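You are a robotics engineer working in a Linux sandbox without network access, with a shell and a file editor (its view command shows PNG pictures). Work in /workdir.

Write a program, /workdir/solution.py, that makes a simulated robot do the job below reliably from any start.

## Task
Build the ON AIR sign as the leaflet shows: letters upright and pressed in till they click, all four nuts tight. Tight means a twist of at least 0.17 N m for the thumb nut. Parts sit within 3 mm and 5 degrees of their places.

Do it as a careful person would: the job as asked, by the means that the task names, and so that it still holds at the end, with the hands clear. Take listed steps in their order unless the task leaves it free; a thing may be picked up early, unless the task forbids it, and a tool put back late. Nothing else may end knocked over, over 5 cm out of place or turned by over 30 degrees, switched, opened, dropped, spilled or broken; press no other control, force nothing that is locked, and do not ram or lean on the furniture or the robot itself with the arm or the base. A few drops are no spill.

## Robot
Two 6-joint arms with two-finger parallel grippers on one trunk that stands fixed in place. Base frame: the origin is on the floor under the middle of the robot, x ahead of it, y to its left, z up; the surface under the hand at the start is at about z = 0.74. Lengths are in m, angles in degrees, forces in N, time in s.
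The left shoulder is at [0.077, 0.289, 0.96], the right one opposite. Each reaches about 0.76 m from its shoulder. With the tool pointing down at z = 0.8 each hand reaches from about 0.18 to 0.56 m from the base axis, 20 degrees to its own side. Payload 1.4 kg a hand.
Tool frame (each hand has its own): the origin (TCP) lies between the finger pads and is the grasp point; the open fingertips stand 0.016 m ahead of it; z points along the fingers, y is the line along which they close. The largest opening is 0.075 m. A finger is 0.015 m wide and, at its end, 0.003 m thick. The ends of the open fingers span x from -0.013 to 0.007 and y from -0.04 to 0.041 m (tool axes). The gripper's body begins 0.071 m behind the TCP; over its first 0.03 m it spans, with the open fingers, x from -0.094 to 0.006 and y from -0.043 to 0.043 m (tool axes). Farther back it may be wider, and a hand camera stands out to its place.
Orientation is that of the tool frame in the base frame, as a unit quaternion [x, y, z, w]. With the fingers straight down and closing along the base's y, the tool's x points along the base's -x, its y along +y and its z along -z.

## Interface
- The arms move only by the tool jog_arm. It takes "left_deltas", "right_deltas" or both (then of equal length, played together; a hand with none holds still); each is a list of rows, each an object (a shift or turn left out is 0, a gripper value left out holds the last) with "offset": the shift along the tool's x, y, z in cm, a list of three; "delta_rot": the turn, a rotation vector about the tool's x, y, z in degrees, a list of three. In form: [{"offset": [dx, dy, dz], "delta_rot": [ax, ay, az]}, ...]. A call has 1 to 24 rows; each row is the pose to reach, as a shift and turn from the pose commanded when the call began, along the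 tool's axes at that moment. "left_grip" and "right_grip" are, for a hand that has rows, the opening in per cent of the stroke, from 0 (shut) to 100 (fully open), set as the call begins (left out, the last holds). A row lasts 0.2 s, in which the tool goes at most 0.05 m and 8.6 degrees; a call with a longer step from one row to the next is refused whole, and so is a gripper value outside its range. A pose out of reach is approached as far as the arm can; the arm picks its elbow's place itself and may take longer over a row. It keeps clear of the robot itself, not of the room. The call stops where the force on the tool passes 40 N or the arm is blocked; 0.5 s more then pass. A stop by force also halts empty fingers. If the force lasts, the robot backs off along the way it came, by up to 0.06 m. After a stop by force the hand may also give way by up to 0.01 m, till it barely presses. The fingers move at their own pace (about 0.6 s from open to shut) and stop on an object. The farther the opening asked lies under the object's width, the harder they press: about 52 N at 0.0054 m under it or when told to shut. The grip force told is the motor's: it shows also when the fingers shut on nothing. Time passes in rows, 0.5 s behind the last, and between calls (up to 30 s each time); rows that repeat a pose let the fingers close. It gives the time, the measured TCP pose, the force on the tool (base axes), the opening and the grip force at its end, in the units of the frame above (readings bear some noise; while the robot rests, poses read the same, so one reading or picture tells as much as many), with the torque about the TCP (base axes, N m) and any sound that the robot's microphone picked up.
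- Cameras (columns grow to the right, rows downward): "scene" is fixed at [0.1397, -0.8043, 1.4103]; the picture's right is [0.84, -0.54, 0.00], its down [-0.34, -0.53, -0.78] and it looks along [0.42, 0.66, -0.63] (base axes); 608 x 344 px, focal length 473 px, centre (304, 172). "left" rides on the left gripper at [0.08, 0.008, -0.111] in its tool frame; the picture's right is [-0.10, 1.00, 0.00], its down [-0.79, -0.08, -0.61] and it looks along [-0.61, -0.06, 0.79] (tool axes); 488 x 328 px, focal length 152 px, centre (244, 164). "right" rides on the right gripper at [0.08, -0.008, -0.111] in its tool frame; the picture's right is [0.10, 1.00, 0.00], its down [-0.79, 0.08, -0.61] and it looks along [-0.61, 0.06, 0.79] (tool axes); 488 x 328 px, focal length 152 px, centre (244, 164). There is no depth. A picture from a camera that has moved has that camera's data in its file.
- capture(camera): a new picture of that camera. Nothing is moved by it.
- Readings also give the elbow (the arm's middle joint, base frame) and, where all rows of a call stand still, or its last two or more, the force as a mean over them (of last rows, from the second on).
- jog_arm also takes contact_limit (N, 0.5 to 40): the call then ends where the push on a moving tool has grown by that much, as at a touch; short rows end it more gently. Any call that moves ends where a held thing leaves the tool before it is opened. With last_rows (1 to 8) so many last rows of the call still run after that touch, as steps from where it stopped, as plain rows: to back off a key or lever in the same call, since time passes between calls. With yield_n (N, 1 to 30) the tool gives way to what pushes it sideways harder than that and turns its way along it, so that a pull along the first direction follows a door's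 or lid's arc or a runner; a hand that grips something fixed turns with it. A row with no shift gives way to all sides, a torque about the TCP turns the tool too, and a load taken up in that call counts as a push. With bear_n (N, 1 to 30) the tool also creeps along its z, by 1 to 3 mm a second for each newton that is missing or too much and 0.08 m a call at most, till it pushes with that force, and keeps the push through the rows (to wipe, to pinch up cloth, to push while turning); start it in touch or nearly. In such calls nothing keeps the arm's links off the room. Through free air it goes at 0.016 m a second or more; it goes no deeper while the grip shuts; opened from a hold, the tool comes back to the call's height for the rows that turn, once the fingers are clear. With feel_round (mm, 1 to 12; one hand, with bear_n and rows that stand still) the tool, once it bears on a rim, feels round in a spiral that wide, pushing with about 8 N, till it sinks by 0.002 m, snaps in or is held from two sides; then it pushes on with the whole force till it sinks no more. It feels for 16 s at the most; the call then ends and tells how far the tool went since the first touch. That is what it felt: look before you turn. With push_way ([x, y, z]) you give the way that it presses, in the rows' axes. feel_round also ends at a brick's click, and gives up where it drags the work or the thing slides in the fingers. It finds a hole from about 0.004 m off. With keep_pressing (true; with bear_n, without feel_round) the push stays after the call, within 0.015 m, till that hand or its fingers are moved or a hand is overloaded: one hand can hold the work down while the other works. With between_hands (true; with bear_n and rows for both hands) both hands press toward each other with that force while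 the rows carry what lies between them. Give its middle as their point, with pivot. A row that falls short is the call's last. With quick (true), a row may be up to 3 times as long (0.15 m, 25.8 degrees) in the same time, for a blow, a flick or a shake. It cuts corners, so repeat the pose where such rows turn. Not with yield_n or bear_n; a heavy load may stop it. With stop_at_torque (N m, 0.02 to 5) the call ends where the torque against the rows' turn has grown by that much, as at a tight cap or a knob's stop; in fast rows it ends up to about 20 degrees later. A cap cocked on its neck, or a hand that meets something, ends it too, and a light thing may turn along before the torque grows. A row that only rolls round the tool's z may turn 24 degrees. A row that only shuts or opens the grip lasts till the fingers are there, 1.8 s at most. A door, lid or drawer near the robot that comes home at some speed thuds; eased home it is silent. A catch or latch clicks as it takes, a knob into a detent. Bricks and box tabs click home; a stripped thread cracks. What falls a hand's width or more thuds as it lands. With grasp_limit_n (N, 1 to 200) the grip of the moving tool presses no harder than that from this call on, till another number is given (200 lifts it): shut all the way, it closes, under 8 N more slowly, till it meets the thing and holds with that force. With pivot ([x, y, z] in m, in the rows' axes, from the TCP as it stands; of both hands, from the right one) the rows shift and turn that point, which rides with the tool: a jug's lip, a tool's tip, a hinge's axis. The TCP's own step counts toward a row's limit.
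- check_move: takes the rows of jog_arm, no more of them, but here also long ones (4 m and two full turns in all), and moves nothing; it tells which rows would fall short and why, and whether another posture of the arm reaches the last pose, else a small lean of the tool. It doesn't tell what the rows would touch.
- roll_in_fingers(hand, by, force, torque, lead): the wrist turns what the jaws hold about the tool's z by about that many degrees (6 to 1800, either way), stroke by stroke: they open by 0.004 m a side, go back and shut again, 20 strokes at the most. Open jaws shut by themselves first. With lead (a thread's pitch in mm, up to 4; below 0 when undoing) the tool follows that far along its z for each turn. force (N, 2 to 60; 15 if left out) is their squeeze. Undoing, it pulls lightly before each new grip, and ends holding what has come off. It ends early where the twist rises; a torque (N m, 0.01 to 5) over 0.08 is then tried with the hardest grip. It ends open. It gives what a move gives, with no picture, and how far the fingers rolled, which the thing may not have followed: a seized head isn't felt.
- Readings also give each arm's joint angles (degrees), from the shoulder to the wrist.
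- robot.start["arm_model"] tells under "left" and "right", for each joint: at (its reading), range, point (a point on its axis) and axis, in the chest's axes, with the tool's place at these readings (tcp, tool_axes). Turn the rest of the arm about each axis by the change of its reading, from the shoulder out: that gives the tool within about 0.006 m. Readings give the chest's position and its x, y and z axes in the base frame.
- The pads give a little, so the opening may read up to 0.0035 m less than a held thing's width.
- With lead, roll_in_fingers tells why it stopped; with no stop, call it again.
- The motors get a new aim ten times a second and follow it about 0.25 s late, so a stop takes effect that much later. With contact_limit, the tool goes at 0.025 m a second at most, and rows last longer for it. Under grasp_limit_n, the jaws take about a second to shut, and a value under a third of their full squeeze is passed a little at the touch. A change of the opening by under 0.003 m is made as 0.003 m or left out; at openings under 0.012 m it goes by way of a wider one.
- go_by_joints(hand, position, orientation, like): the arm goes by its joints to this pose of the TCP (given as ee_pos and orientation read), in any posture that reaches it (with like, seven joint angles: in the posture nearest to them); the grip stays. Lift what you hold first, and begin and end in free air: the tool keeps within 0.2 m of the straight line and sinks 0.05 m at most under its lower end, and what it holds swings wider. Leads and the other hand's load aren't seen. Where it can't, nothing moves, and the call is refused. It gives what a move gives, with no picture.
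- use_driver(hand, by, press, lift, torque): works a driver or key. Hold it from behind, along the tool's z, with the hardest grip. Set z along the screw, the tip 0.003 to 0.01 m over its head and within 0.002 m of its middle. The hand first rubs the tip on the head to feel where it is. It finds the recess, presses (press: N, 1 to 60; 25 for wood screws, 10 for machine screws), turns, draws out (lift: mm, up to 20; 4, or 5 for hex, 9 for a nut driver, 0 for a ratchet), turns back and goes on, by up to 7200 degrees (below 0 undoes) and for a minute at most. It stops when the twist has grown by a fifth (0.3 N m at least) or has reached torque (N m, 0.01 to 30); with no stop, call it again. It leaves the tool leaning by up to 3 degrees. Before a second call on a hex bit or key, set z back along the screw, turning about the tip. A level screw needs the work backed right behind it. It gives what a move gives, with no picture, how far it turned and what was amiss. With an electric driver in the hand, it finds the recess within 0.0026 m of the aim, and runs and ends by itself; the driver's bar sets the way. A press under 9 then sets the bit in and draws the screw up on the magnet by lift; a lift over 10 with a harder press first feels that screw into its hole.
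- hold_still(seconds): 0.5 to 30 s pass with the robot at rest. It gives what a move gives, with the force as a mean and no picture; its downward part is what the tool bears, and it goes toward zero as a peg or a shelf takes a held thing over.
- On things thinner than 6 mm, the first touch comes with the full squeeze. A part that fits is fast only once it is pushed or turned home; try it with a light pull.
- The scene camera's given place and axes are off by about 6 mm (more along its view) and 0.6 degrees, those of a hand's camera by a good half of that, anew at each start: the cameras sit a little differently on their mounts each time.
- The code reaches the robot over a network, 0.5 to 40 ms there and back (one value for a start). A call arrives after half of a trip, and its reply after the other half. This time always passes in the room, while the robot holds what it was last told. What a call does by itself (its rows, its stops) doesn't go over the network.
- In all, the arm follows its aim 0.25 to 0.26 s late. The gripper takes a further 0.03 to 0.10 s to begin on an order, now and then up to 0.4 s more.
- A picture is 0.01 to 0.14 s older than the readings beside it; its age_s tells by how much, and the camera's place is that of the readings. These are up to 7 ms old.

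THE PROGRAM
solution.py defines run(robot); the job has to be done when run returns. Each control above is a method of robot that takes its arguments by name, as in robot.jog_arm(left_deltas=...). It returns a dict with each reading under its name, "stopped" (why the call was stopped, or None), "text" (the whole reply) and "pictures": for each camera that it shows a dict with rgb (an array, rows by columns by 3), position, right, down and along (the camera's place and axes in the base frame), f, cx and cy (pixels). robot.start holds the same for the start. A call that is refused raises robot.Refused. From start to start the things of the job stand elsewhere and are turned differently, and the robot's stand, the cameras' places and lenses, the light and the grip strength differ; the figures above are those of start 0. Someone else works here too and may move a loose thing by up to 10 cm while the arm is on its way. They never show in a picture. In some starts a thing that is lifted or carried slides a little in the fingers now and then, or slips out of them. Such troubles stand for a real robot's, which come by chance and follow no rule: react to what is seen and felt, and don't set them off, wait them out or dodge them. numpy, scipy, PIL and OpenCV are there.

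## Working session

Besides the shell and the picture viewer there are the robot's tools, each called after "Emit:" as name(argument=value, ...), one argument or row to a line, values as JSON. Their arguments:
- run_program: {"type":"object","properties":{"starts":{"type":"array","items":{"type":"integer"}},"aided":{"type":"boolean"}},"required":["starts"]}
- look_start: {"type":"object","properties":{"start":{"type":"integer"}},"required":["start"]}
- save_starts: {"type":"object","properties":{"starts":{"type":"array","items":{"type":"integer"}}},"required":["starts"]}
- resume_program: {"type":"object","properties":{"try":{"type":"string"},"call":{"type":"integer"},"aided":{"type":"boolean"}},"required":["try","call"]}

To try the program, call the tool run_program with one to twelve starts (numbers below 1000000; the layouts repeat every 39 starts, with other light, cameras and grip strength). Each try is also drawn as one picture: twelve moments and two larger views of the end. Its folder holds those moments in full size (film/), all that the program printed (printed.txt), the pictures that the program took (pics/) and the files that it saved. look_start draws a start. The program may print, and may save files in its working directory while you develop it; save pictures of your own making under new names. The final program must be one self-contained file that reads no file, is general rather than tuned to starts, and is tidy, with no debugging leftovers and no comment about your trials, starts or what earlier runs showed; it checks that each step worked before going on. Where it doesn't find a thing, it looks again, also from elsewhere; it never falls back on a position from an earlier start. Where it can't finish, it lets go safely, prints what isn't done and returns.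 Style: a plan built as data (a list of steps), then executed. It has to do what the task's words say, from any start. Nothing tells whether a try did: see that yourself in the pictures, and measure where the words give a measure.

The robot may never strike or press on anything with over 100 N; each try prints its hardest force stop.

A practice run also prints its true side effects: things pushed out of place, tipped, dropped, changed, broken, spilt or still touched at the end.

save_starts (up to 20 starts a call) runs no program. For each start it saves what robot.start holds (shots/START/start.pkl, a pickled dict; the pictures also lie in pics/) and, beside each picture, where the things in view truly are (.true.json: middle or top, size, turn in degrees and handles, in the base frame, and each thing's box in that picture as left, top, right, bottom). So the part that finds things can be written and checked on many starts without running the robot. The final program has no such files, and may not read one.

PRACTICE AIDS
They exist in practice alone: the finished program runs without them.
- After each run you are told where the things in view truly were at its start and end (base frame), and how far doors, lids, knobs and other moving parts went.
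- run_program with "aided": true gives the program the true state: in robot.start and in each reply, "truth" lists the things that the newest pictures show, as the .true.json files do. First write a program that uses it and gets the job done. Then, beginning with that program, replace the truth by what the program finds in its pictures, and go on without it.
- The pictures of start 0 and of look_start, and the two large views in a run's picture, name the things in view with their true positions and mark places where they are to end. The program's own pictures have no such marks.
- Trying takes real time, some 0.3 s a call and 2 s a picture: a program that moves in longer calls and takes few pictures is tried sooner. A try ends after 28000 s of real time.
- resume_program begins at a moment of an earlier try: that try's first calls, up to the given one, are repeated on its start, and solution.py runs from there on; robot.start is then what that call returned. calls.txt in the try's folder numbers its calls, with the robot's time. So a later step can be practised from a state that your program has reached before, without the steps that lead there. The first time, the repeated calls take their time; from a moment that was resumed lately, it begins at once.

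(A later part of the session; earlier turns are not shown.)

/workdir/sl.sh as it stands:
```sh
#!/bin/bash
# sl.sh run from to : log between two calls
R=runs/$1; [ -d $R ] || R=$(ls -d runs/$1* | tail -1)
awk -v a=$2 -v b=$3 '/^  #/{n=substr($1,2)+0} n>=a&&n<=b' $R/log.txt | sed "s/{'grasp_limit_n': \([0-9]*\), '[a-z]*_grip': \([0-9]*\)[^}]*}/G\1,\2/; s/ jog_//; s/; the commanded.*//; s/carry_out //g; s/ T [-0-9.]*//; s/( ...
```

```bash
cd /workdir && cat src/g_cover.py src/h_steps.py src/i_nuts.py src/z_plan.py
```

```text
# ---------------------------------------------------------------------------------------------
# The cover: pinched by its top edge, leant on the far studs, let down on a finger, nudged home
# ---------------------------------------------------------------------------------------------

COVER_BITE = 0.025
COVER_OPENING = 0.036
COVER_ON_STUDS = STUD_TOP + COVER_THICKNESS / 2
COVER_RIM = along(COVER[[1, 3, 7, 5, 1]], 0.02)[0]
HOLES = np.array([(x, y, -COVER_THICKNESS / 2) for x, y in STUDS])
LEANS, TILTS = np.array([0, 4, 8, 12, 16, 20, 25]), np.array([8, 12, 16, 20, 24, 28, 32])


def cover_holds():
    """Tool poses on the cover's top edge that keep the hand's body off it, and how much each strains the pinch."""
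    poses, costs = [], []
    for x, slant, flip in itertools.product(np.arange(-0.12, 0.121, 0.02), range(-80, 81, 10), (0, 180)):
        pose = turn(Z, slant) @ turn(X, -90) @ turn(Z, flip)
        pose = shift(x, COVER[0, 1] + COVER_BITE - carry(pose, FINGER_FACE)[:, 1].max()) @ pose
        balls = carry(pose, HAND_BALLS[:, :3])
        if (norm((np.abs(balls) - COVER[-1]).clip(0)) - HAND_BALLS[:, 3]).min() > 0.004 and pose[1, 3] > COVER[0, 1] - 0.002:
            poses.append(pose)
            costs.append((x / 0.04) ** 2 + abs(slant) / 40)
    return np.array(poses), np.array(costs)


def facing(pose):
    """A pose, or its twin, with the y axis pointing away from the robot."""
    return pose @ turn(Z, 180 * (pose[0, 1] < 0))


def tipped_cover(stand, lean):
    """The cover's pose (or poses) when its stand is tipped toward the robot."""
    return facing(stand) @ shift(y=STAND[0, 1]) @ turn(X, lean) @ shift(y=-STAND[0, 1]) @ COVER_IN_STAND


def leaning_cover(case, tilt):
    """The cover's pose (or poses) with its far holes over the far studs and its near edge raised."""
    far = STUDS[0][1]
    return facing(case) @ shift(0, far, STUD_TOP) @ turn(X, -tilt) @ shift(0, -far, COVER_THICKNESS / 2)


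def letting_down(case, hold, tilt, steeper):
    """The tool's poses when, with open jaws, the lower finger has let the cover down flat, has sunk from
    under it, and has been drawn out while turning `steeper`."""
    flat, near = leaning_cover(case, 0), np.array([0, COVER[0, 1], COVER[0, 2]])
    edge = flat @ shift(*near) @ turn(X, -tilt)
    opened = shift(z=(STROKE - COVER_THICKNESS) / 2) @ shift(*-near) @ hold
    tip = shift(z=-0.008) @ edge @ shift(y=COVER_BITE)
    out = shift(*(-(COVER_BITE * np.cos(np.radians(tilt)) + 0.007) * flat[:3, 1])) @ tip @ turn(X, -steeper)
    return edge @ opened, shift(z=-0.008) @ edge @ opened, out @ shift(y=-COVER_BITE) @ opened


def cover_costs(hands, arm, tools, opening):
    """How awkward and how tight tool poses at the cover are."""
    joints = arm.joints_for(tools)
    costs = strain(joints)
    reached = np.isfinite(costs)
    if reached.any():
        gaps = hands.gaps(arm, joints[reached], opening, "cover")
        costs[reached] += np.where(gaps > 0.001, 200 * (0.012 - gaps).clip(0), np.inf)
    return costs


def laying_ways(hands, arm, holds):
    """For each hold, the cost of laying the cover with it, the tilt and how much steeper the hand leaves."""
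    case, steepers = hands.bench.case, np.array([0, 12, 24, 36])
    lean = cover_costs(hands, arm, leaning_cover(case, TILTS)[:, None] @ holds, COVER_THICKNESS) + (TILTS[:, None] / 16) ** 3
    costs = np.full((len(TILTS), len(steepers), len(holds)), np.inf)
    for index, tilt in enumerate(TILTS):
        useful = np.isfinite(lean[index])
        if useful.any():
            ways = np.array([letting_down(case, holds[useful], tilt, steeper) for steeper in steepers])
            sunk, out = (cover_costs(hands, arm, tools, STROKE) for tools in (ways[0, 1], ways[:, 2]))
            costs[index][:, useful] = lean[index, useful] + 0.5 * (sunk + out) + steepers[:, None] / 24
    tilt, steeper = np.unravel_index(costs.reshape(-1, len(holds)).argmin(axis=0), costs.shape[:2])
    return costs.min(axis=(0, 1)), TILTS[tilt], steepers[steeper]


def taking_way(hands):
    """The arm that takes the cover, its hold, and how far it has to tip the stand to reach."""
    (holds, hold_costs), ways = cover_holds(), []
    for arm in hands.arms:
        pinched = tipped_cover(hands.bench.stand, LEANS)[:, None] @ holds
        met = pinched.copy()
        met[..., :3, 3] = place_of(pinched[0])
        take = cover_costs(hands, arm, met, COVER_OPENING) + (LEANS[:, None] / 6) ** 1.5
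        take += 0.5 * strain(arm.joints_for(shift(-0.006, 0, 0.025) @ met))
        useful = np.flatnonzero(np.isfinite(take.min(axis=0)))
        if len(useful):
            costs = take.min(axis=0)[useful] + hold_costs[useful] + laying_ways(hands, arm, holds[useful])[0]
            best = useful[costs.argmin()]
            ways.append((costs.min(), arm, holds[best], LEANS[take[:, best].argmin()]))
    cost, *way = min(ways, key=lambda way: way[0], default=[np.inf])
    if not np.isfinite(cost):
        raise Setback("the cover cannot be reached")
    return way


def see_cover(hands, arm, expected):
    """The pose of the cover, over the case or on it, in the case's frame. `expected` is in that frame too."""
    view, other = arm.picture(), hands.other(arm)
    hand = [carry(other.tool, shape) for shape in [on_finger(FINGER, sign, other.opening) for sign in (-1, 1)] + [GRIPPER_BODY]]
    fits = []
    for x, y in itertools.product((0, -0.012, 0.012, -0.024, 0.024), (0, -0.012, 0.012)):
        start = hands.bench.case @ expected @ shift(x, y)
        fits.append(fit_cover(view, PANE, start, spread(0.008, (5, 2, 3)), hand, (8, 5, 3, 2, 1.5)))
        if fits[0].share() > 0.85:
            break
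    fit = max(fits, key=lambda fit: fit.agreed.sum())
    if fit.agreed.sum() < 35 or fit.share() < 0.6:
        raise Setback("the cover is not seen where it should be")
    seen = inverse(view.tool) @ fit.pose
    case = hands.bench.see_case(arm, view, hand, fit.pose)
    return inverse(hands.bench.case if case is None else case) @ view.tool @ seen


def take_cover(hands):
    """Pinches the cover by its top edge and draws it out of its stand."""
    bench = hands.bench
    arm, hold, lean = taking_way(hands)
    pinched = tipped_cover(bench.stand, lean) @ hold
    met = frame(pinched[:3, :3], place_of(tipped_cover(bench.stand, 0) @ hold))
    above = way_up(arm, arm.joints_for(met), met[2, 3] + 0.04)
    hands.travel(arm, above[-1], COVER_OPENING)
    before = bench.stand
    if not bench.see_stand([hands.watch(carry(before @ COVER_IN_STAND, COVER_RIM), [hands.other(arm)]).picture()]):
        raise Setback("the cover is not where it was")
    if flat_gap(before, bench.stand) > 0.008:
        raise Setback("the cover has been moved")
    hands.rest(hands.other(arm))
    arm.follow(above[::-1])
    arm.follow(arm.line(pinched), opening=0, rest=3, grasp_limit_n=200)
    if not 0.001 < arm.opening < 0.008:
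        raise Setback("the cover is not in the fingers")
    arm.load, bench.cover_in_stand = Load("cover", inverse(hold), COVER_THICKNESS), False
    arm.follow(way_up(arm, arm.joints, arm.tool[2, 3] + 0.035))
    return arm


def lay_cover(hands, arm):
    """Leans the held cover on the far studs, opens the jaws to let it down, and draws the lower finger out."""
    bench, watcher = hands.bench, hands.other(arm)

    def way():
        hold = inverse(arm.load.pose)
        cost, tilt, steeper = (value[0] for value in laying_ways(hands, arm, hold[None]))
        if not np.isfinite(cost):
            raise Setback("the cover cannot be laid so")
        return leaning_cover(bench.case, tilt) @ hold, letting_down(bench.case, hold, tilt, steeper)

    hands.travel(arm, arm.joints_for(shift(z=0.022) @ way()[0]))
    hands.watch(carry(arm.tool @ arm.load.pose, COVER_RIM), [watcher])
    for height, tolerance in ((0.012, 0.004), (0.005, 0.0015)):
        cover = see_cover(hands, watcher, inverse(bench.case) @ arm.tool @ arm.load.pose)
        arm.load.pose = inverse(arm.tool) @ bench.case @ cover
        leaning, (flat, sunk, out) = way()
        arm.alight(shift(z=height) @ leaning, (tolerance, 0.004), carry(arm.load.pose, HOLES))
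    hands.rest(watcher)
    arm.glide(shift(z=-0.002) @ leaning)
    for share, pose in zip((1 / 3, 2 / 3, 1), between(leaning, flat, 3)):
        arm.glide(pose, opening=COVER_THICKNESS + share * (STROKE - COVER_THICKNESS))
    arm.load, bench.cover = None, shift(z=COVER_ON_STUDS)
    arm.glide(sunk)
    arm.glide(out)
    arm.follow(way_up(arm, arm.joints, arm.tool[2, 3] + 0.05))


def hole_errors(cover):
    """For a cover's pose in the case's frame, the way from each hole to its seat on a stud."""
    return HOLES * (1, 1, 0) + (0, 0, COVER_SEAT) - carry(cover, HOLES)


def nudge_cover(hands, holes, way, beyond):
    """Pushes the cover's edge with the side of the fingertips, one way along an axis of the case, until
    some of its holes have dropped or gone a little beyond their studs."""
    bench, depth = hands.bench, 0.008
    edge = carry(bench.case @ bench.cover, np.where(way, -way * COVER[-1], HOLES[holes].mean(axis=0) * (0.9, 0.9, -1)))
    ahead = bench.case[:3, :3] @ way
    tips = carry(PRESSES, np.vstack([on_finger(FINGER_BALLS[:, :3], sign, 0) for sign in (-1, 1)]))
    tools = PRESSES.copy()
    tools[:, :3, 3] += edge - (0, 0, depth) - np.outer(np.where(tips[..., 2] < depth + 0.002, tips @ ahead, -1).max(axis=1) + 0.009, ahead)
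    costs = [hands.press_costs(arm, tools, None) + PRESS_TILTS / 15 for arm in hands.arms]
    arm, tool = hands.cheapest(costs, tools, "the cover's edge cannot be reached")
    hands.travel(arm, hands.hover(arm, tool, 0.03), 0.0)
    watcher = hands.watch(carry(bench.case @ bench.cover, COVER_RIM), [hands.other(arm)])
    arm.glide(tool)
    arm.glide(shift(*(0.004 * ahead)) @ tool)
    per_metre = (arm.joints_for(shift(*(0.01 * ahead)) @ tool) - arm.joints_for(tool)) / 0.01
    for _ in range(16):
        bench.cover = see_cover(hands, watcher, bench.cover)
        errors = hole_errors(bench.cover)[holes].mean(axis=0)
        left = errors @ way + beyond
        if left < 0.0004 or errors[2] > -0.005 or place_of(arm.tool - tool) @ ahead > 0.035:
            break
        arm.send([arm.joints + arm.lead + per_metre * np.clip(0.6 * left, 0.001, 0.005)])
    arm.glide(shift(*(-0.004 * ahead)) @ arm.tool)
    arm.follow(way_up(arm, arm.joints, tool[2, 3] + 0.03))
    bench.cover = see_cover(hands, watcher, bench.cover)
    hands.rest(watcher)


def seat_cover(hands):
    """Nudges the cover wherever it still lies on a stud, until its holes have dropped over all four."""
    bench = hands.bench
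    for arm in hands.arms:
        hands.rest(arm)
    bench.cover = see_cover(hands, hands.watch(carry(bench.case @ bench.cover, COVER_RIM), hands.arms), bench.cover)
    for _ in range(14):
        errors = hole_errors(bench.cover)
        if np.abs(errors).max() < 0.004:
            return
        raised = errors[:, 2] < errors[:, 2].min() + 0.006
        ends = [raised & (side * HOLES[:, 0] > 0) for side in (-1, 1)]
        choices = [(raised, X)] + [(end, Y) for end in ends if end.any()]
        holes, axis = max(choices, key=lambda choice: abs(errors[choice[0], choice[1]].mean()))
        error = errors[holes, axis].mean()
        nudge_cover(hands, holes, np.sign(error) * np.eye(3)[axis], 0.001 * (abs(error) < 0.001))
    raise Setback("the cover does not drop over the studs")


def fit_cover_on_studs(hands):
    """Brings the cover from wherever it is to its seat on the sleeves."""
    if hands.bench.cover_in_stand:
        take_cover(hands)
    for arm in hands.arms:
        if arm.load:
            lay_cover(hands, arm)
    seat_cover(hands)


# ---------------------------------------------------------------------------------------------
# The steps of the leaflet
# ---------------------------------------------------------------------------------------------

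def press_letter(hands, seat):
    """Presses the shut fingertips on the middle of a tile, harder and harder, until it clicks."""
    top = shift(z=TUBE_HEIGHT + TUBE_WIDTH / 2) @ seat
    point = place_of(hands.bench.case @ top)
    costs = [hands.press_costs(arm, shift(*point) @ PRESSES, None) + PRESS_TILTS / 8 + 20 * norm(point - foot_of(arm.side)) for arm in hands.arms]
    arm, press = hands.cheapest(costs, PRESSES, "the tile cannot be reached")
    hands.travel(arm, hands.hover(arm, shift(*point) @ press, 0.02), 0.0)
    point = place_of(hands.look(arm)[1] @ top)
    arm.alight(shift(*point) @ shift(z=0.004) @ press, (0.002, 0.003))
    hands.touch_down(arm, shift(*point) @ press)
    start = arm.joints
    for force in range(10, 43, 4):
        if hands.clicked or not arm.send([start + arm.give_under(np.array([0, 0, -force]), point)], rest=2):
            break
    arm.send([start])
    arm.follow(way_up(arm, arm.joints, arm.tool[2, 3] + 0.03))


def fit_letter(hands, letter):
    """Sets a tile into its pocket and presses it until it clicks."""
    bench, seat = hands.bench, shift(POCKETS[letter], 0, POCKET_FLOOR)
    if not hands.clicked:
        arm, twin = hands.fetch(letter, seat)
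        hands.lower(arm, twin, CASE_TOP - POCKET_FLOOR)
        hands.release(arm)
    if not hands.clicked:
        press_letter(hands, seat)
    if not hands.clicked:
        raise Setback(f"the {letter} has not clicked")
    bench.loose = [part for part in bench.loose if part.kind != letter]
    bench.fitted.append(Part(letter, seat))
    for arm in hands.arms:
        arm.heard_click = False


def fit_sleeve(hands, stud):
    """Slides a sleeve down a stud."""
    arm, seat = hands.fetch("sleeve", shift(*STUDS[stud], CASE_TOP))
    hands.lower(arm, seat, STUD_TOP - CASE_TOP)
    arm.glide(shift(z=TABLE + CASE_TOP + 0.002 - (arm.tool @ arm.load.pose)[2, 3]) @ arm.tool)
    hands.release(arm)
    hands.bench.fitted.append(Part("sleeve", seat))


# ---------------------------------------------------------------------------------------------
# The thumb nuts: set on a stud's plain tip, run down stroke by stroke, then twisted tight
# ---------------------------------------------------------------------------------------------

STROKE_STEP = 7.2
TURNING_OPENING = 2 * RINGS["nut"].radius + 0.012
FREE_TURN = 360 * (THREAD_START - NUT_SEAT) / THREAD_PITCH
RUNNING_GRIP = 20
SNUG, TIGHT = 0.12, 0.28


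def turning_way(hands, nut):
    """The arm that can best turn a nut on its stud, and its tool's poses along one stroke in the case's frame."""
    yaws, ways = np.arange(180, -180, -STROKE_STEP), []
    for arm, hold in itertools.product(hands.arms, holds_of("nut")):
        tools = nut.pose @ shift(z=-hold.lift) @ turn(Z, yaws) @ hold.pose
        joints = arm.joints_for(hands.bench.case @ tools)
        costs = strain(joints)
        reached = np.isfinite(costs)
        if reached.any():
            costs[reached] += np.where(hands.gaps(arm, joints[reached], TURNING_OPENING, nut) > 0.002, 0, np.inf)
        for steps in range(4, 21, 2):
            spans = (np.arange(len(yaws))[:, None] + np.arange(steps + 1)) % len(yaws)
            worst = costs[spans].max(axis=1)
            ways.append((worst.min() + len(yaws) / steps + abs(hold.pitch) / 5, arm, tools[spans[worst.argmin()]]))
    cost, *way = min(ways, key=lambda way: way[0])
    if not np.isfinite(cost):
        raise Setback("the nut cannot be turned where it is")
    return way


def turn_stroke(arm, tools, twists, by_feel):
    """Turns the gripped nut along a stroke, by feel in short steps if it may seat, and notes the twists
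    on it. Returns the number of steps that were made."""
    path, made = arm.joints_for(shift(z=-0.0007) @ tools[1:]), 0
    while made < len(path) and (not made or twists[-1] < TIGHT):
        ahead = path[made:made + (len(path) if not by_feel else 2 if max(twists) < SNUG else 1)]
        if not arm.follow(ahead, rest=1 + by_feel):
            raise Setback("the fingers were stopped while turning the nut")
        made += len(ahead)
        twists.append(arm.twist)
    return made


def tighten_nut(hands, nut, free_turn):
    """Turns a nut, after `free_turn` degrees by feel, until it has twice borne the twist that makes it tight."""
    arm, stroke = turning_way(hands, nut)
    hands.travel(arm, hands.hover(arm, hands.bench.case @ stroke[0], 0.025), TURNING_OPENING)
    tools, turned, twists, firm = hands.look(arm)[1] @ stroke, 0.0, [0.0], 0
    arm.glide(tools[0])
    while turned < 1.5 * FREE_TURN:
        if (arm.miss(tools[0]) > 0.003).any() and not arm.alight(tools[0], (0.002, 0.002)):
            raise Setback("the fingers do not come round the nut")
        by_feel = turned + STROKE_STEP * len(tools) > free_turn or max(twists) > SNUG
        arm.grip(0, 200 if by_feel else RUNNING_GRIP)
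        if abs(arm.opening - 2 * RINGS["nut"].radius) > 0.005:
            hands.bench.fitted.remove(nut)
            raise Setback("there is no nut between the fingers")
        made = turn_stroke(arm, tools, twists, by_feel)
        turned += STROKE_STEP * made
        firm = firm + 1 if twists[-1] >= TIGHT else 0
        arm.grip(TURNING_OPENING)
        if firm == 2:
            return arm.follow(way_up(arm, arm.joints, arm.tool[2, 3] + 0.03))
        arm.follow(arm.joints_for(tools[made - 1::-1]))
    raise Setback("the nut does not get tight")


def fit_nut(hands, stud):
    """Sets a nut on a stud, unless one is there already, and tightens it."""
    seat = shift(*STUDS[stud], THREAD_START)
    nut, free_turn = hands.bench.fitted_at("nut", seat), 0.0
    if nut is None:
        arm, seat = hands.fetch("nut", seat)
        hands.lower(arm, seat, STUD_TOP - THREAD_START)
        hands.release(arm)
        nut, free_turn = Part("nut", seat), 0.95 * FREE_TURN
        hands.bench.fitted.append(nut)
    tighten_nut(hands, nut, free_turn)


# ---------------------------------------------------------------------------------------------
# The plan, in the order of the leaflet
# ---------------------------------------------------------------------------------------------

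@dataclass(frozen=True)
class Step:
    title: str
    action: object
    arguments: tuple = ()


PLAN = ([Step("find the case and the parts", Hands.survey)] +
        [Step(f"press in the letter {letter}", fit_letter, (letter,)) for letter in POCKETS] +
        [Step(f"put a sleeve on stud {stud + 1}", fit_sleeve, (stud,)) for stud in range(len(STUDS))] +
        [Step("lay the cover over the studs", fit_cover_on_studs)] +
        [Step(f"tighten a nut on stud {stud + 1}", fit_nut, (stud,)) for stud in range(len(STUDS))])
TRIES = 5


def carry_out(hands, step):
    """Tries a step, and after each setback frees the hands and looks round again. Tells whether it was done."""
    for attempt in range(TRIES):
        try:
            if attempt:
                hands.recover()
            step.action(hands, *step.arguments)
            return True
        except (Setback, hands.robot.Refused) as setback:
            print(f"Setback ({step.title}): {setback}")
    return False


def run(robot):
    hands, left = Hands(robot), list(PLAN)
    while left and carry_out(hands, left[0]):
        left.pop(0)
    try:
        hands.withdraw()
    except (Setback, robot.Refused) as setback:
        print(f"The hands are not back at rest: {setback}")
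    print("Not done: " + "; ".join(step.title for step in left) if left else "The sign is built.")
```

```bash
cd /workdir && cat dev.py xc.py xr.py xs.py rp.py pic.py sim.py build.py | cut -c1-220
```

```text
import pickle,time,os,sys,traceback
np.set_printoptions(precision=2,suppress=True,linewidth=220)
LOG=open('log.txt','w');os.makedirs('ck',exist_ok=True)
def say(*a):
    print(*a,file=LOG,flush=True)
class Spy:
    """counts calls, logs replies"""
    def __init__(s,robot): s.r=robot;s.n=0;s.shots=0;s.hands=None;s.start=robot.start;s.Refused=robot.Refused;s.truth=robot.start.get('truth')
    def __getattr__(s,k):
        if k.startswith('__') or k=='r': raise AttributeError(k)
        f=getattr(s.r,k)
        def g(**kw):
            r=f(**kw);s.n+=1
            if r.get('truth'): s.truth=r['truth']
            t=r['text']
            if k!='capture':
                h=kw.get('hand') or ('left' if 'left_deltas' in kw else 'right')
                o={a:b for a,b in kw.items() if 'deltas' not in a and a not in('hand','push_way')}
                head=' | '.join(l for l in t.split('\n') if not l.startswith(('time_s','left_','right_','chest ','stops so far','left joints allow','right joints allow')))
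                say(f'  #{s.n} {r["time_s"]:.1f} {k[:4]} {h[0]} n={len(kw.get(h+"_deltas",[]))}',o or '',1000*np.array(r[h+'_ee_pos']),'F',r.get(h+'_mean force',r[h+'_wrist_force']),'w',r[h+'_gripper_width'],'T',r[h+'_ft
            else:
                s.shots+=1;say(f'  #{s.n} capture {s.shots}')
                if s.hands: s.hands.truth=s.truth;s.hands.cam=kw['camera'];s.hands.meta={k:v for k,v in r['pictures'][kw['camera']].items() if k!='rgb'};save(s.hands,s.shots,True)
            return r
        return g
def save(h,tag,quiet=False):
    r=h.robot;h.robot=None
    for a in h.arms: a.robot=None
    class P(pickle.Pickler):
        def persistent_id(s,o): return o.__name__ if isinstance(o,type) and globals().get(o.__name__) is o and o.__module__==Hands.__module__ else None
    with open(f'ck/{tag}.pkl','wb') as f: P(f).dump((r.n,h))
    if not quiet: say('CHECKPOINT',tag,r.n)
    h.robot=r
    for a in h.arms: a.robot=r
def restore(robot,path):
    import pickle as pk
    class U(pk.Unpickler):
        def persistent_load(s,n): return globals()[n]
    n,h=U(open(path,'rb')).load();robot.n=n;h.robot=robot
    for a in h.arms: a.robot=robot
    robot.hands=h
    return h
def mm(T): 
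    s=as_step(T);return np.r_[1000*s[:3],s[3:]]
NAMES=dict(zip('ONAIR',['red','orange','yellow','green','blue']))|{'sleeve':'spacer','nut':'thumb','case':'sign case','cover':'clear cover'}
def true(robot,kind): return [(t['centre'],t['yaw'],t['tilt'],t['foot_top_z']) for t in robot.truth or [] if t['name'].startswith(NAMES[kind])]
def traced(cls,name,show):
    f=getattr(cls,name)
    def g(*a,**k):
        t=time.time();r=f(*a,**k)
        try: say(name.upper(),show(r,*a),'(%.1fs)'%(time.time()-t))
        except Exception as e: say(name,'show failed',repr(e))
        return r
    setattr(cls,name,g)
def _way(r,h,part,*a): return (part.kind,place_of(part.pose)[:2],round(float(r[0]),1))+((r[1].name,r[2].pitch,r[2].width,place_of(r[3])[:2]) if r[1] else ())
traced(Hands,'relay_way',_way)
def _look(r,h,arm):
    o=[] if r[1] is h.bench.case else ['case',mm(inverse(h.bench.case)@r[1])[[0,1,2,5]]]
    if arm.load:
        T=arm.tool@arm.load.pose;o+=['held',arm.load.kind,1000*place_of(arm.load.pose),'in case',mm(inverse(r[1])@T)[:3],'lean %.1f'%lean_of(T)]
        tr=true(h.robot,arm.load.kind);tc=true(h.robot,'case')
        if tr and tc:
            C=shift(*tc[0][0][:2],TABLE)@turn(Z,yaw_of(r[1]));t=min(tr,key=lambda t:norm(np.array(t[0])-place_of(T)))
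            o+=['true',1000*carry(inverse(C),[*t[0][:2],t[3][0]]),t[2]]
    return ' '.join(map(str,o))
traced(Hands,'look',_look)
traced(Hands,'pick',lambda r,h,arm,part,hold:(arm.name,part.kind,hold.pitch,hold.width,mm(hold.pose@arm.load.pose)))
traced(Hands,'touch_down',lambda r,h,arm,tool:'rise %.1f'%(1000*(carry(arm.tool,FINGER_FACE)[:,2].min()+GIVE_PER_NEWTON*arm.force[2]-TABLE)))
traced(Hands,'lower',lambda r,h,arm,seat,lip:mm(inverse(h.bench.case@seat)@arm.tool@arm.load.pose))
traced(Hands,'drag_way',lambda r,h,part:(part.kind,place_of(part.pose)[:2])+((r[0].name,'tilt %.0f'%(180-lean_of(r[1])),1000*r[2][:2]) if r else ()))
traced(Hands,'take',lambda r,h,arm,part,pose,hold:(arm.name,part.kind,hold.pitch,1000*place_of(pose),'lean %.0f'%lean_of(pose)))
traced(Bench,'see_strays',lambda r,b,views:[(p.kind,1000*place_of(p.pose),'lean %.0f'%lean_of(p.pose)) for p in b.loose if p.astray])
def ctrue(robot):
    c=true(robot,'case');t=true(robot,'cover');st=[(x['centre'],x['yaw'],x['tilt']) for x in robot.truth or [] if x['name']=='cover stand']
    return ('TRUE cover',t[0] if t else '','case',c[0][:2] if c else '', st)
_sc=see_cover
def see_cover(hands,arm,expected):
    r=_sc(hands,arm,expected);say('COVER',arm.name,mm(r),'holes z',1000*(carry(r,HOLES)[:,2]-COVER_SEAT),*ctrue(hands.robot));return r
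_tw=taking_way
def taking_way(hands):
    r=_tw(hands);say('COVERWAY',r[0].name,mm(r[1]),r[2]);return r
T0=time.time();_co=carry_out
def carry_out(hands,step):
    i=PLAN.index(step);say('=====STEP',i,step.title,'cpu %.0f'%time.process_time(),'real %.0f'%(time.time()-T0),'sim',max(a.reply['time_s'] for a in hands.arms));hands.step=i;save(hands,f's{i}')
    try: return _co(hands,step)
    except Exception: say(traceback.format_exc());raise
_sbi=Setback.__init__
def _sb(self,*a): _sbi(self,*a);say('SETBACK',*a,'<',' '.join(f.name for f in traceback.extract_stack()[-6:-1]))
Setback.__init__=_sb
_rec=Hands.recover
def _recover(h): save(h,f'r{h.robot.n}');_rec(h);say('RECOVERED',[(p.kind,np.round(1000*place_of(p.pose)[:2]).astype(int).tolist(),p.sightings) for p in h.bench.loose])
Hands.recover=_recover
_ts=turn_stroke
def turn_stroke(arm,tools,twists,by_feel):
    n=len(twists);r=_ts(arm,tools,twists,by_feel);say('STROKE',len(tools),r,twists[n:],'miss',1000*arm.miss(tools[r]));return r
_run=run
_H=Hands.__init__
def _init(h,robot): _H(h,robot);robot.hands=h
Hands.__init__=_init
def run(robot): _run(Spy(robot))
def go_on(robot,path,step=None,fix=None,until=99,recover=False):
    robot=Spy(robot);h=restore(robot,'/workdir/runs/'+path+'.pkl')
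    if fix: fix(h)
    if recover: h.recover()
    for s in PLAN[h.step if step is None else step:until]:
        if not carry_out(h,s): print('FAILED',s.title);break
    h.withdraw()
_tn=tighten_nut
def tighten_nut(hands,nut,free_turn):
    a,t=turning_way(hands,nut);say('TURNING',a.name,len(t),'pitch %.0f'%(180-lean_of(t[0])))
    if lean_of(t[0])<178: _tn(hands,nut,free_turn)
"""replay: h,arm,view=look(run,k)"""
import pickle,glob,core,dbg,numpy as np,cv2
from core import *
from PIL import Image
class U(pickle.Unpickler):
    def persistent_load(s,n): return getattr(core,n)
def state(run,tag): return U(open(f'/workdir/runs/{run}/ck/{tag}.pkl','rb')).load()[1]
def look(run,k):
    h=state(run,k);f=[x for x in sorted(glob.glob(f'/workdir/runs/{run}/pics/*.png'),key=lambda x:int(x.split('/')[-1].split('_')[0])) if '/000_' not in x][k-1-len(glob.glob(f'/workdir/runs/{run}/ck/[0-9]*.pkl'))]
    arm=h.arms[h.cam=='right'];p=dict(h.meta,rgb=np.array(Image.open(f).convert('RGB')))
    return h,arm,View(p,arm.tool@arm.mount,arm.tool,arm.opening,arm.joints,arm.slack)
def mm(T):
    s=as_step(T);return np.r_[1000*s[:3],s[3:]]
"""pic.py run k1 k2 ... -> v/a.png"""
import sys,glob,mont
run=sys.argv[1];fs=[x for x in sorted(glob.glob(f'/workdir/runs/{run}/pics/*.png'),key=lambda x:int(x.split('/')[-1].split('_')[0])) if '/000_' not in x]
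fs=fs[-len(glob.glob(f'/workdir/runs/{run}/ck/[0-9]*.pkl')):]
ks=[int(k) for k in sys.argv[2:] if ',' not in k];crop=[tuple(map(int,k.split(','))) for k in sys.argv[2:] if ',' in k]
mont.mont([fs[k-1 if k>0 else k] for k in ks],'/workdir/v/a.png',2 if len(ks)<=4 else 3,(1.3 if len(ks)<=4 else 1) if not crop else 440/(crop[0][2]-crop[0][0]),crop[0] if crop else None)
"""offline Hands from a true layout"""
from core import *
from lay import layout
import types
np.set_printoptions(precision=1,suppress=True,linewidth=220)
NAMES=dict(zip('ONAIR',['red letter tile','orange letter tile','yellow letter tile','green letter tile','blue letter tile']))|{'sleeve':'spacer sleeve','nut':'thumb nut'}
def P(t): return shift(*t['centre'][:2],TABLE)@turn(Z,t['yaw'])
def hands(s):
    st={}
    for n in SIDES: st|={n+'_orientation':[0,1,0,0],n+'_ee_pos':[.3,.3*SIDES[n],.95],n+'_gripper_width':.075,n+'_wrist_force':[0,0,0],n+'_ft_torque':[0,0,0]}
    h=Hands(types.SimpleNamespace(start=st));b=h.bench;L=layout(s)
    for a in h.arms: a.joints=lookout(a,*LOOKOUTS[0])
    b.case=P(L['sign case'][0]);b.stand=P(L['clear cover'][0])
    b.loose=[Part(k,P(t),1,2) for k,n in NAMES.items() for t in L[n]]
    b.depth=max([p.pose[0,3] for p in b.loose]+[carry(b.stand,COVER)[:,0].max()])
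    b.bare=np.mgrid[.2:.7:.02,-.55:.55:.02].reshape(2,-1).T
    return h
def before_cover(h):
    b=h.bench;b.loose=[p for p in b.loose if p.kind=='nut']
    b.fitted=[Part(k,shift(x,0,POCKET_FLOOR)) for k,x in POCKETS.items()]+[Part('sleeve',shift(*xy,CASE_TOP)) for xy in STUDS]
    return h
import glob,sys
src=''.join(open(f).read() for f in sorted(glob.glob('/workdir/src/*.py')))
open('/workdir/core.py','w').write(src)
if len(sys.argv)>1:
    open('/workdir/solution.py','w').write(src+(''.join('\n\n'+open(f).read() for f in sys.argv[1:]) if sys.argv[1]!='final' else ''))
```

```bash
cd /workdir && ./sl.sh 054_start9 305 326 230; echo ......; ./sl.sh 054_start9 440 600 200 | grep -v "^ #.* n=[0-9] \[.*w 0.0[0-9]*$" | head -120
```

```text
 #305 428.3 r n=3 [ 426.8 -130.7 810.2] F [1.5, 1.0, -1.0] w 0.0 
 #306 429.4 r n=3 [ 426.7 -130. 803.1] F [-0.5, -1.2, -0.1] w 0.0 
 #307 430.6 r n=3 [ 429. -129.8 798.9] F [-1.3, -0.4, 0.4] w 0.0 
 #308 431.9 r n=4 [ 425.5 -134.2 808.8] F [-0.2, 0.5, -0.7] w 0.0 
 #309 433.0 r n=3 [ 429.6 -131.1 804.5] F [-0.8, 0.1, 1.6] w 0.0 
 #310 434.1 r n=3 [ 427.2 -132.5 796.7] F [1.6, 0.3, -0.4] w 0.0 
 #311 435.5 r n=4 [ 427.3 -132.9 792.5] F [0.34, 0.28, 5.39] w 0.0 
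TOUCH_DOWN rise 37.0 
 #312 436.6 r n=3 [ 427.4 -133.2 792. ] F [1.02, 0.65, 11.64] w 0.0 
 #313 437.7 r n=3 [ 427.5 -133.2 791.6] F [-0.23, 0.26, 13.35] w 0.0 
 #314 438.8 r n=3 [ 427. -133.3 790.4] F [-1.65, -0.13, 16.27] w 0.0 heard: snap
 #315 439.9 r n=3 [ 427.1 -133.3 792. ] F [2.0, 0.3, 2.7] w 0.0 
 #316 441.5 r n=5 [ 426.3 -133.7 819.4] F [-0.1, -0.2, -0.3] w 0.0 
=====STEP 4 press in the letter I cpu 44 real 371 sim 441.5
CHECKPOINT s4 316
RELAY_WAY ('I', array([0.35, 0.27]), 0.9, 'left', 0, 0.042, array([0.3 , 0.04])) 
 #317 445.2 r n=13 [ 262.9 -416.7 931.5] F [1.93, -0.59, 0.54] w 0.0 
 #318 447.9 l n=11 [330.7 268.4 801.8] F [-0.55, -0.41, 0.62] w 0.0 
 #319 449.0 l n=1 G200,80 [330.7 268.8 801.7] F [-0.22, 0.07, 0.56] w 0.0601 
(pic 59) LOOK 
 #321 451.5 l n=7 [334.8 266.4 762.7] F [0.4, 0.8, 0.0] w 0.0601 
 #322 452.6 l n=4 [335.4 266.7 754. ] F [1.25, -2.26, 15.25] w 0.0601 stopped in row 4 (left hand): the force on the tool passed its limit at 40 N (the readings are from after the stop)
TOUCH_DOWN rise 2.6 
 #323 454.2 l n=5 [334.2 268. 779.2] F [-0.3, 0.2, -0.6] w 0.0601 
 #324 455.3 l n=3 [334.8 267.8 767.6] F [-1.0, -0.2, 2.0] w 0.0601 
 #325 456.4 l n=3 [333.9 269.2 764.7] F [-0.6, 0.2, 0.5] w 0.0601 
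 #326 457.7 l n=1 G35,0 [331.6 269.9 763.2] F [0.01, -0.02, 0.37] w 0.041 
......
 #440 616.4 r n=5 [ 441. -389.5 757.9] F [0.96, 0.13, 6.8] w 0.0359 
TOUCH_DOWN rise 1.6 
 #441 617.8 r n=4 [ 439.6 -388.6 779.4] F [0.2, 0.0, -1.1] w 0.0359 
 #442 618.9 r n=3 [ 440.2 -389.5 768.9] F [0.3, -0.3, 1.3] w 0.0359 
 #443 620.0 r n=3 [ 438. -388.1 764.4] F [-1.3, 0.3, 0.2] w 0.0359 
 #444 621.3 r n=1 G35,0 [ 439.7 -388.6 764.6] F [-1.94, 0.57, 0.41] w 0.0168 
(pic 76) LOOK case [-0.47 0.31 -0.52 -0.13] held sleeve [-1.48 -0.07 23.04] in case [273.62 12.47 1.78] lean 0.7 true [273.06 11.68 0. ] 0 
TAKE ('right', 'sleeve', -5, array([ 454.71, -387.65, 741.59]), 'lean 0') 
PICK ('right', 'sleeve', -5, 0.018, array([ 0.43, -0.07, 0.2 , -0. , -0. , 0. ])) 
 #446 626.0 r n=19 [467.7 42.2 835.7] F [-4.1, -1.5, -0.5] w 0.0168 
(pic 77) LOOK case [-0.26 1.28 0.11 0.01] held sleeve [-2.11 -0.34 22.97] in case [-161.17 39.74 73.02] lean 0.3 true [-163.73 41.1 72. ] 2 
 #448 627.3 r n=3 [468.2 43.3 837.9] F [-1.5, -1.3, 0.0] w 0.0168 
 #449 628.4 r n=3 [466. 42.6 823. ] F [-1.1, -1.6, -1.2] w 0.0168 
 #450 629.5 r n=3 [473.5 45.8 830.7] F [-2.2, -1.1, -0.1] w 0.0168 
 #451 630.6 r n=3 [466.8 42.3 835.7] F [-1.6, -1.2, 0.3] w 0.0168 
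 #452 631.8 r n=3 [467.8 45. 833.6] F [-2.2, -1.4, -1.0] w 0.0168 
 #453 632.9 r n=3 [471.6 46.4 828.8] F [-1.2, -0.7, 1.0] w 0.0168 
 #454 634.1 r n=3 [467.1 41.2 830. ] F [-1.9, -0.7, -0.1] w 0.0168 
 #455 635.2 r n=3 [470. 44.2 834.2] F [-3.8, -1.3, -0.4] w 0.0168 
 #456 636.4 r n=3 [469.9 45. 829.8] F [0.3, 0.0, 0.5] w 0.0168 
 #457 637.5 r n=3 [469.9 43.4 839.5] F [1.6, 1.0, 0.3] w 0.0168 
 #458 638.6 r n=3 [468.7 41.9 828.2] F [1.2, 1.0, -0.7] w 0.0168 
 #459 639.7 r n=3 [469.2 42.5 825.5] F [-0.1, -0.2, -0.1] w 0.0168 
 #460 641.0 r n=4 [471.5 44. 820.2] F [-2.47, -1.44, 1.2] w 0.0168 
 #461 642.4 r n=4 [471. 44. 820.7] F [2.83, 1.82, 3.12] w 0.0168 
TOUCH_DOWN rise 64.4 
 #462 643.5 r n=3 [467.1 41.9 830.8] F [1.8, 1.2, -0.1] w 0.0168 
(pic 78) LOOK case [-0.04 -0.09 -0.5 -0.02] held sleeve [-2.31 -0.56 22.97] in case [-161.32 39.58 68.54] lean 0.7 true [-163.76 39.99 67. ] 2 
 #464 644.7 r n=3 [462.5 39.6 835.1] F [0.8, -0.2, -1.1] w 0.0168 
 #465 645.9 r n=3 [464.6 43.7 830.9] F [0.5, -1.2, 0.4] w 0.0168 
 #466 647.0 r n=3 [461.7 43.1 824.8] F [-0.7, -0.1, -0.1] w 0.0168 
 #467 648.3 r n=4 [463. 42.9 820.1] F [0.65, 0.02, 3.09] w 0.0168 
 #468 649.4 r n=3 [460.8 39.7 830.3] F [-1.6, -2.1, -0.1] w 0.0168 
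(pic 79) LOOK case [-0.01 0.17 -0.32 0.09] held sleeve [-2.86 -0.5 22.86] in case [-159.27 32.8 67.95] lean 1.0 true [-161.74 33.3 66. ] 2 
 #470 650.9 r n=3 [467.9 45.3 855.4] F [-4.5, -2.3, -0.9] w 0.0168 
 #471 652.4 r n=5 [466.9 46. 836.2] F [-2.4, -1.6, 0.2] w 0.0168 
 #472 653.7 r n=4 [462.3 44.2 824. ] F [-1.9, -2.3, 0.0] w 0.0168 
 #473 655.0 r n=4 [462.5 43.8 819.6] F [1.67, 0.97, 4.68] w 0.0164 
 #474 656.2 r n=3 [459.4 40.6 829.6] F [-0.3, -0.6, -1.0] w 0.0164 
(pic 80) LOOK case [-0.14 -0.15 -0.3 -0.02] held sleeve [-2.61 -0.23 22.93] in case [-160.68 31.33 67.19] lean 1.2 true [-162.81 31. 66. ] 1 
 #476 657.4 r n=3 [465.4 42.6 846.9] F [0.2, 0.7, -0.4] w 0.0164 
 #477 658.7 r n=4 [465.3 43.4 833.6] F [0.8, 0.8, 0.4] w 0.0164 
 #478 659.9 r n=3 [463.9 41.5 823.1] F [-1.2, -0.1, 0.5] w 0.0164 
 #479 661.2 r n=4 [464.3 42.7 819.9] F [3.24, 1.85, 1.19] w 0.0164 
 #480 662.3 r n=3 [460.6 40.8 832.8] F [0.2, 0.4, 0.8] w 0.0164 
(pic 81) LOOK case [ 0.42 0.07 -0.22 -0.01] held sleeve [-3.07 -0.2 22.86] in case [-159.72 33.74 70.43] lean 0.8 true [-162.79 34.03 69. ] 1 
 #482 663.5 r n=3 [463.4 43. 842.1] F [-3.0, -2.6, -0.3] w 0.0164 
 #483 664.9 r n=4 [466.3 45.5 838. ] F [-0.7, 0.1, 0.7] w 0.0164 
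 #484 666.2 r n=4 [462.2 43.8 821.1] F [0.4, 0.3, 0.6] w 0.0164 
 #485 667.5 r n=4 [461.9 43.7 839.9] F [3.1, 1.1, -1.2] w 0.0164 
 #486 668.6 r n=3 [465. 45.5 838.1] F [0.2, 0.7, 0.1] w 0.016 
 #487 670.0 r n=4 [461. 42.3 820.4] F [1.6, 1.6, 0.4] w 0.016 
 #488 671.3 r n=4 [458.6 40.9 832.2] F [-1.0, -1.1, 0.6] w 0.016 
 #489 672.4 r n=3 [464. 43.5 831.2] F [-2.1, -1.1, -1.4] w 0.016 
 #490 673.5 r n=3 [464. 43.6 823.9] F [0.2, 0.1, -0.1] w 0.016 
 #491 674.8 r n=4 [465.6 44.7 819.9] F [-0.34, -0.22, 0.85] w 0.016 
 #492 676.0 r n=3 [461.6 42.3 836.1] F [1.1, 0.8, -1.0] w 0.016 
(pic 82) LOOK case [-0.05 0.34 -0.12 0.11] held sleeve [-3.32 -0.33 22.81] in case [-161.54 34. 73.65] lean 0.4 true [-164.72 34.39 72. ] 1 
 #494 677.2 r n=3 [463.1 42.2 835.8] F [0.1, 0.1, -1.4] w 0.016 
 #495 678.3 r n=3 [464. 40.3 832.3] F [0.8, 0.4, -0.4] w 0.016 
 #496 679.4 r n=3 [467. 43.6 832.2] F [-1.4, -0.4, 0.3] w 0.016 
 #497 680.6 r n=3 [460.5 39.7 830.9] F [-0.9, -0.2, 0.2] w 0.016 
 #498 681.7 r n=3 [463.4 43.7 830.3] F [2.4, 0.9, -0.3] w 0.016 
 #499 682.8 r n=3 [463.8 42.9 825.4] F [1.3, 0.7, -0.6] w 0.016 
 #500 684.1 r n=4 [462.9 43.4 820. ] F [3.87, 1.98, 1.38] w 0.016 
 #501 685.3 r n=3 [464.3 42.2 839.3] F [0.4, 0.6, -0.5] w 0.016 
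(pic 83) LOOK case [ 0.06 -0.3 -0.54 0.02] held sleeve [-3.17 -0.33 22.87] in case [-161.33 37.6 77.39] lean 0.1 true [-163.75 37.11 76. ] 1 
 #503 686.5 r n=3 [462. 42.8 836.6] F [1.3, 1.0, -1.1] w 0.016 
 #504 687.6 r n=3 [459.6 44.7 828. ] F [-1.0, -1.1, -0.4] w 0.016 
 #505 688.8 r n=3 [461. 43.7 821.7] F [0.2, 0.8, 0.7] w 0.016 
 #506 690.1 r n=4 [463.1 44.4 841.1] F [-1.0, -1.2, -0.2] w 0.016 
 #507 691.2 r n=3 [464.5 44.3 832.5] F [1.9, 0.4, -0.1] w 0.016 
 #508 692.3 r n=3 [462.9 42.9 822.9] F [-1.7, -1.4, 0.0] w 0.016 
 #509 693.6 r n=4 [463.2 44.5 819.8] F [2.65, 1.61, 1.87] w 0.016 
 #510 694.9 r n=3 [460.2 41.1 831.8] F [-4.0, -0.8, 0.0] w 0.016 
(pic 84) LOOK case [-0.5 0.35 0.25 0.02] held sleeve [-2.74 -0.07 22.91] in case [-160.73 31.9 68.85] lean 1.1 true [-163.78 33.13 69. ] 2 
 #512 696.1 r n=3 [465.4 43.5 840.4] F [1.1, 1.3, -1.0] w 0.016 
 #513 697.2 r n=3 [463.5 39.5 831.5] F [1.6, 1.3, 0.0] w 0.016 
 #514 698.4 r n=3 [462.5 40.8 823.6] F [-1.3, -0.5, 0.3] w 0.016 
 #515 699.7 r n=4 [461.5 40.4 835.7] F [-2.4, -2.2, -1.3] w 0.016 
 #516 700.8 r n=3 [464.3 42.5 835. ] F [2.3, -0.1, -0.1] w 0.016 
 #517 702.1 r n=3 [464.4 42.9 825.8] F [-2.0, -2.3, -0.5] w 0.016 
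 #518 703.5 r n=4 [461.3 42.3 834.6] F [-0.7, -0.5, 0.4] w 0.016 
 #519 704.6 r n=3 [462.4 41.6 828.1] F [0.7, 0.9, -0.4] w 0.016 
 #520 705.7 r n=3 [464.5 45.2 829.4] F [-1.2, -1.1, 0.1] w 0.016 
 #521 706.8 r n=3 [461.2 41.1 835.2] F [0.2, 0.8, -0.9] w 0.016 
 #522 708.0 r n=3 [465.2 42.3 834.9] F [0.0, 0.0, -0.2] w 0.016 
 #523 709.1 r n=3 [464.6 42.1 825.3] F [0.8, 0.5, 0.3] w 0.016 
 #524 710.4 r n=4 [462.7 39.8 813.5] F [0.98, 0.36, 0.42] w 0.016 
LOWER [ 1.73 -1.28 29.16 0.15 -0.06 0.02] 
 #525 711.9 r n=5 [461.9 40.6 787.6] F [-0.1, -0.8, 0.4] w 0.016 
 #526 712.8 r n=1 G200,30 [461.2 39.9 785.3] F [-1.88, -1.38, 0.66] w 0.023 
 #527 714.5 r n=5 [462.6 39.2 815. ] F [3.9, 2.7, -0.5] w 0.023 
=====STEP 7 put a sleeve on stud 2 cpu 54 real 571 sim 714.5
CHECKPOINT s7 527
 #528 718.4 r n=16 [ 323.9 -353.5 801.6] F [-1.2, -0.1, 0.4] w 0.023 
 #529 719.3 r n=1 G200,48 [ 323.4 -353.6 801.1] F [-0.47, 0.7, 0.38] w 0.0359 
(pic 85) LOOK case [ 0.61 0.17 -0.29 0.08] 
 #531 722.0 r n=7 [ 325.3 -353.1 761.5] F [-0.1, -0.1, 1.5] w 0.0359 
 #532 723.4 r n=4 [ 324.3 -351.6 756.1] F [-0.51, -0.99, 7.3] w 0.0359 
TOUCH_DOWN rise 1.1 
 #533 724.7 r n=4 [ 326.9 -351.9 778.8] F [0.0, 0.0, -1.1] w 0.0359 
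 #534 725.8 r n=3 [ 321.9 -351.6 764.9] F [1.1, 0.0, 0.5] w 0.0359 
 #535 726.9 r n=3 [ 327.2 -353.7 763.5] F [-1.0, 0.1, 0.6] w 0.0359 
 #536 728.5 r n=1 G35,0 [ 329.4 -354. 762.9] F [-0.4, 0.51, -0.09] w 0.016 
(pic 86) LOOK case [0.08 0.13 0.23 0.04] held sleeve [ 6.16 0.34 23.07] in case [ 235.7 -102.76 1.13] lean 0.5 true [ 235.24 -104.72 0. ] 0 
TAKE ('right', 'sleeve', 0, array([ 340.06, -352.21, 741.15]), 'lean 0') 
PICK ('right', 'sleeve', 0, 0.018, array([-6.16, 0.34, -0.07, 0. , 0. , -0. ])) 
 #538 732.9 r n=19 [397.2 46.9 844.4] F [2.0, 2.0, 0.0] w 0.016 
(pic 87) LOOK case [ 0.43 0.16 -0.11 -0.15] held sleeve [ 6.16 0.23 23.07] in case [-170.7 -36.18 80.42] lean 0.9 true [-171.15 -36.28 79. ] 1 
 #540 734.2 r n=3 [397.3 42.3 837.2] F [-0.4, -0.3, 0.4] w 0.016 
 #541 735.3 r n=3 [400.7 40.4 828.7] F [2.7, 1.5, -0.8] w 0.016 
 #542 736.4 r n=3 [399.9 40.9 826.7] F [2.5, 1.0, 0.3] w 0.016 
 #543 737.7 r n=4 [397.2 39.9 814.2] F [0.97, 0.57, 0.39] w 0.016 
 #544 739.0 r n=4 [397.4 40.7 814.4] F [-2.91, -3.06, -0.32] w 0.016 
 #545 740.4 r n=4 [398. 40.4 808.3] F [2.31, 1.44, -0.49] w 0.016 
SETBACK nothing was felt where something should be < fit_sleeve g lower g touch_down
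CHECKPOINT r545 545
 #546 743.7 r n=14 [356.1 42.6 788.1] F [5.9, 1.2, 2.3] w 0.016 
(pic 88) LOOK held sleeve [ 3.2 0.27 23.04] in case [-162.79 -72.06 24.94] lean 5.1 true [-157.36 -52.94 23. ] 4 
```

```bash
cd /workdir && ls runs/054_start9; sed -n 446,452p runs/054_start9/calls.txt | cut -c1-400; ./sl.sh 054_start9 545 560 220; grep -n "" dev.py | sed -n 20p | cut -c200-600
```

```text
calls.txt
ck
film
film.png
log.txt
pics
printed.txt
solution.py
446 626.0 s jog_arm
447 626.0 s capture
448 627.3 s jog_arm
449 628.4 s jog_arm
450 629.5 s jog_arm
451 630.6 s jog_arm
452 631.8 s jog_arm
 #545 740.4 r n=4 [398. 40.4 808.3] F [2.31, 1.44, -0.49] w 0.016 
SETBACK nothing was felt where something should be < fit_sleeve g lower g touch_down
CHECKPOINT r545 545
 #546 743.7 r n=14 [356.1 42.6 788.1] F [5.9, 1.2, 2.3] w 0.016 
(pic 88) LOOK held sleeve [ 3.2 0.27 23.04] in case [-162.79 -72.06 24.94] lean 5.1 true [-157.36 -52.94 23. ] 4 
 #548 745.8 r n=5 [356.6 43.1 785.2] F [4.7, 1.3, 7.4] w 0.016 
 #549 747.7 r n=7 [356.7 43.4 784.7] F [3.72, -0.64, 9.11] w 0.016 
TOUCH_DOWN rise 28.4 
 #550 748.6 r n=2 [356.5 43.3 784.6] F [3.52, -0.85, 9.48] w 0.016 
 #551 749.5 r n=1 G200,48 [355.7 42. 780.3] F [2.76, -1.0, 9.89] w 0.0359 stopped in row 1 (right hand): the force on the tool passed its limit at 40 N (the readings are from after the stop)
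 #552 751.0 r n=5 [354. 39.4 808.4] F [-1.2, -2.0, 0.2] w 0.0359 
 #553 755.1 r n=18 [ 262.3 -416.1 925.1] F [1.17, -0.45, 0.1] w 0.0359 
 #554 756.5 l n=4 [269.1 416.2 926.1] F [-1.37, -1.16, -0.73] w 0.0601 
(pic 89) LOOK case [ 3.96 0.77 -0.98 -0.2 ] 
 #556 759.1 l n=8 [453.2 437.9 921.1] F [-1.05, -0.57, 0.24] w 0.0601 
(pic 90) LOOK 
 #558 761.7 l n=10 [568.3 319.6 917.8] F [-1.9, -0.26, -0.16] w 0.0601 
(pic 91) LOOK 
 #560 764.0 l n=9 [502.6 92.6 924.5] F [-2.8, 1.12, -0.59] w 0.0601 
per_width'],'T',r[h+'_ft_torque'][2],head[:400])
```

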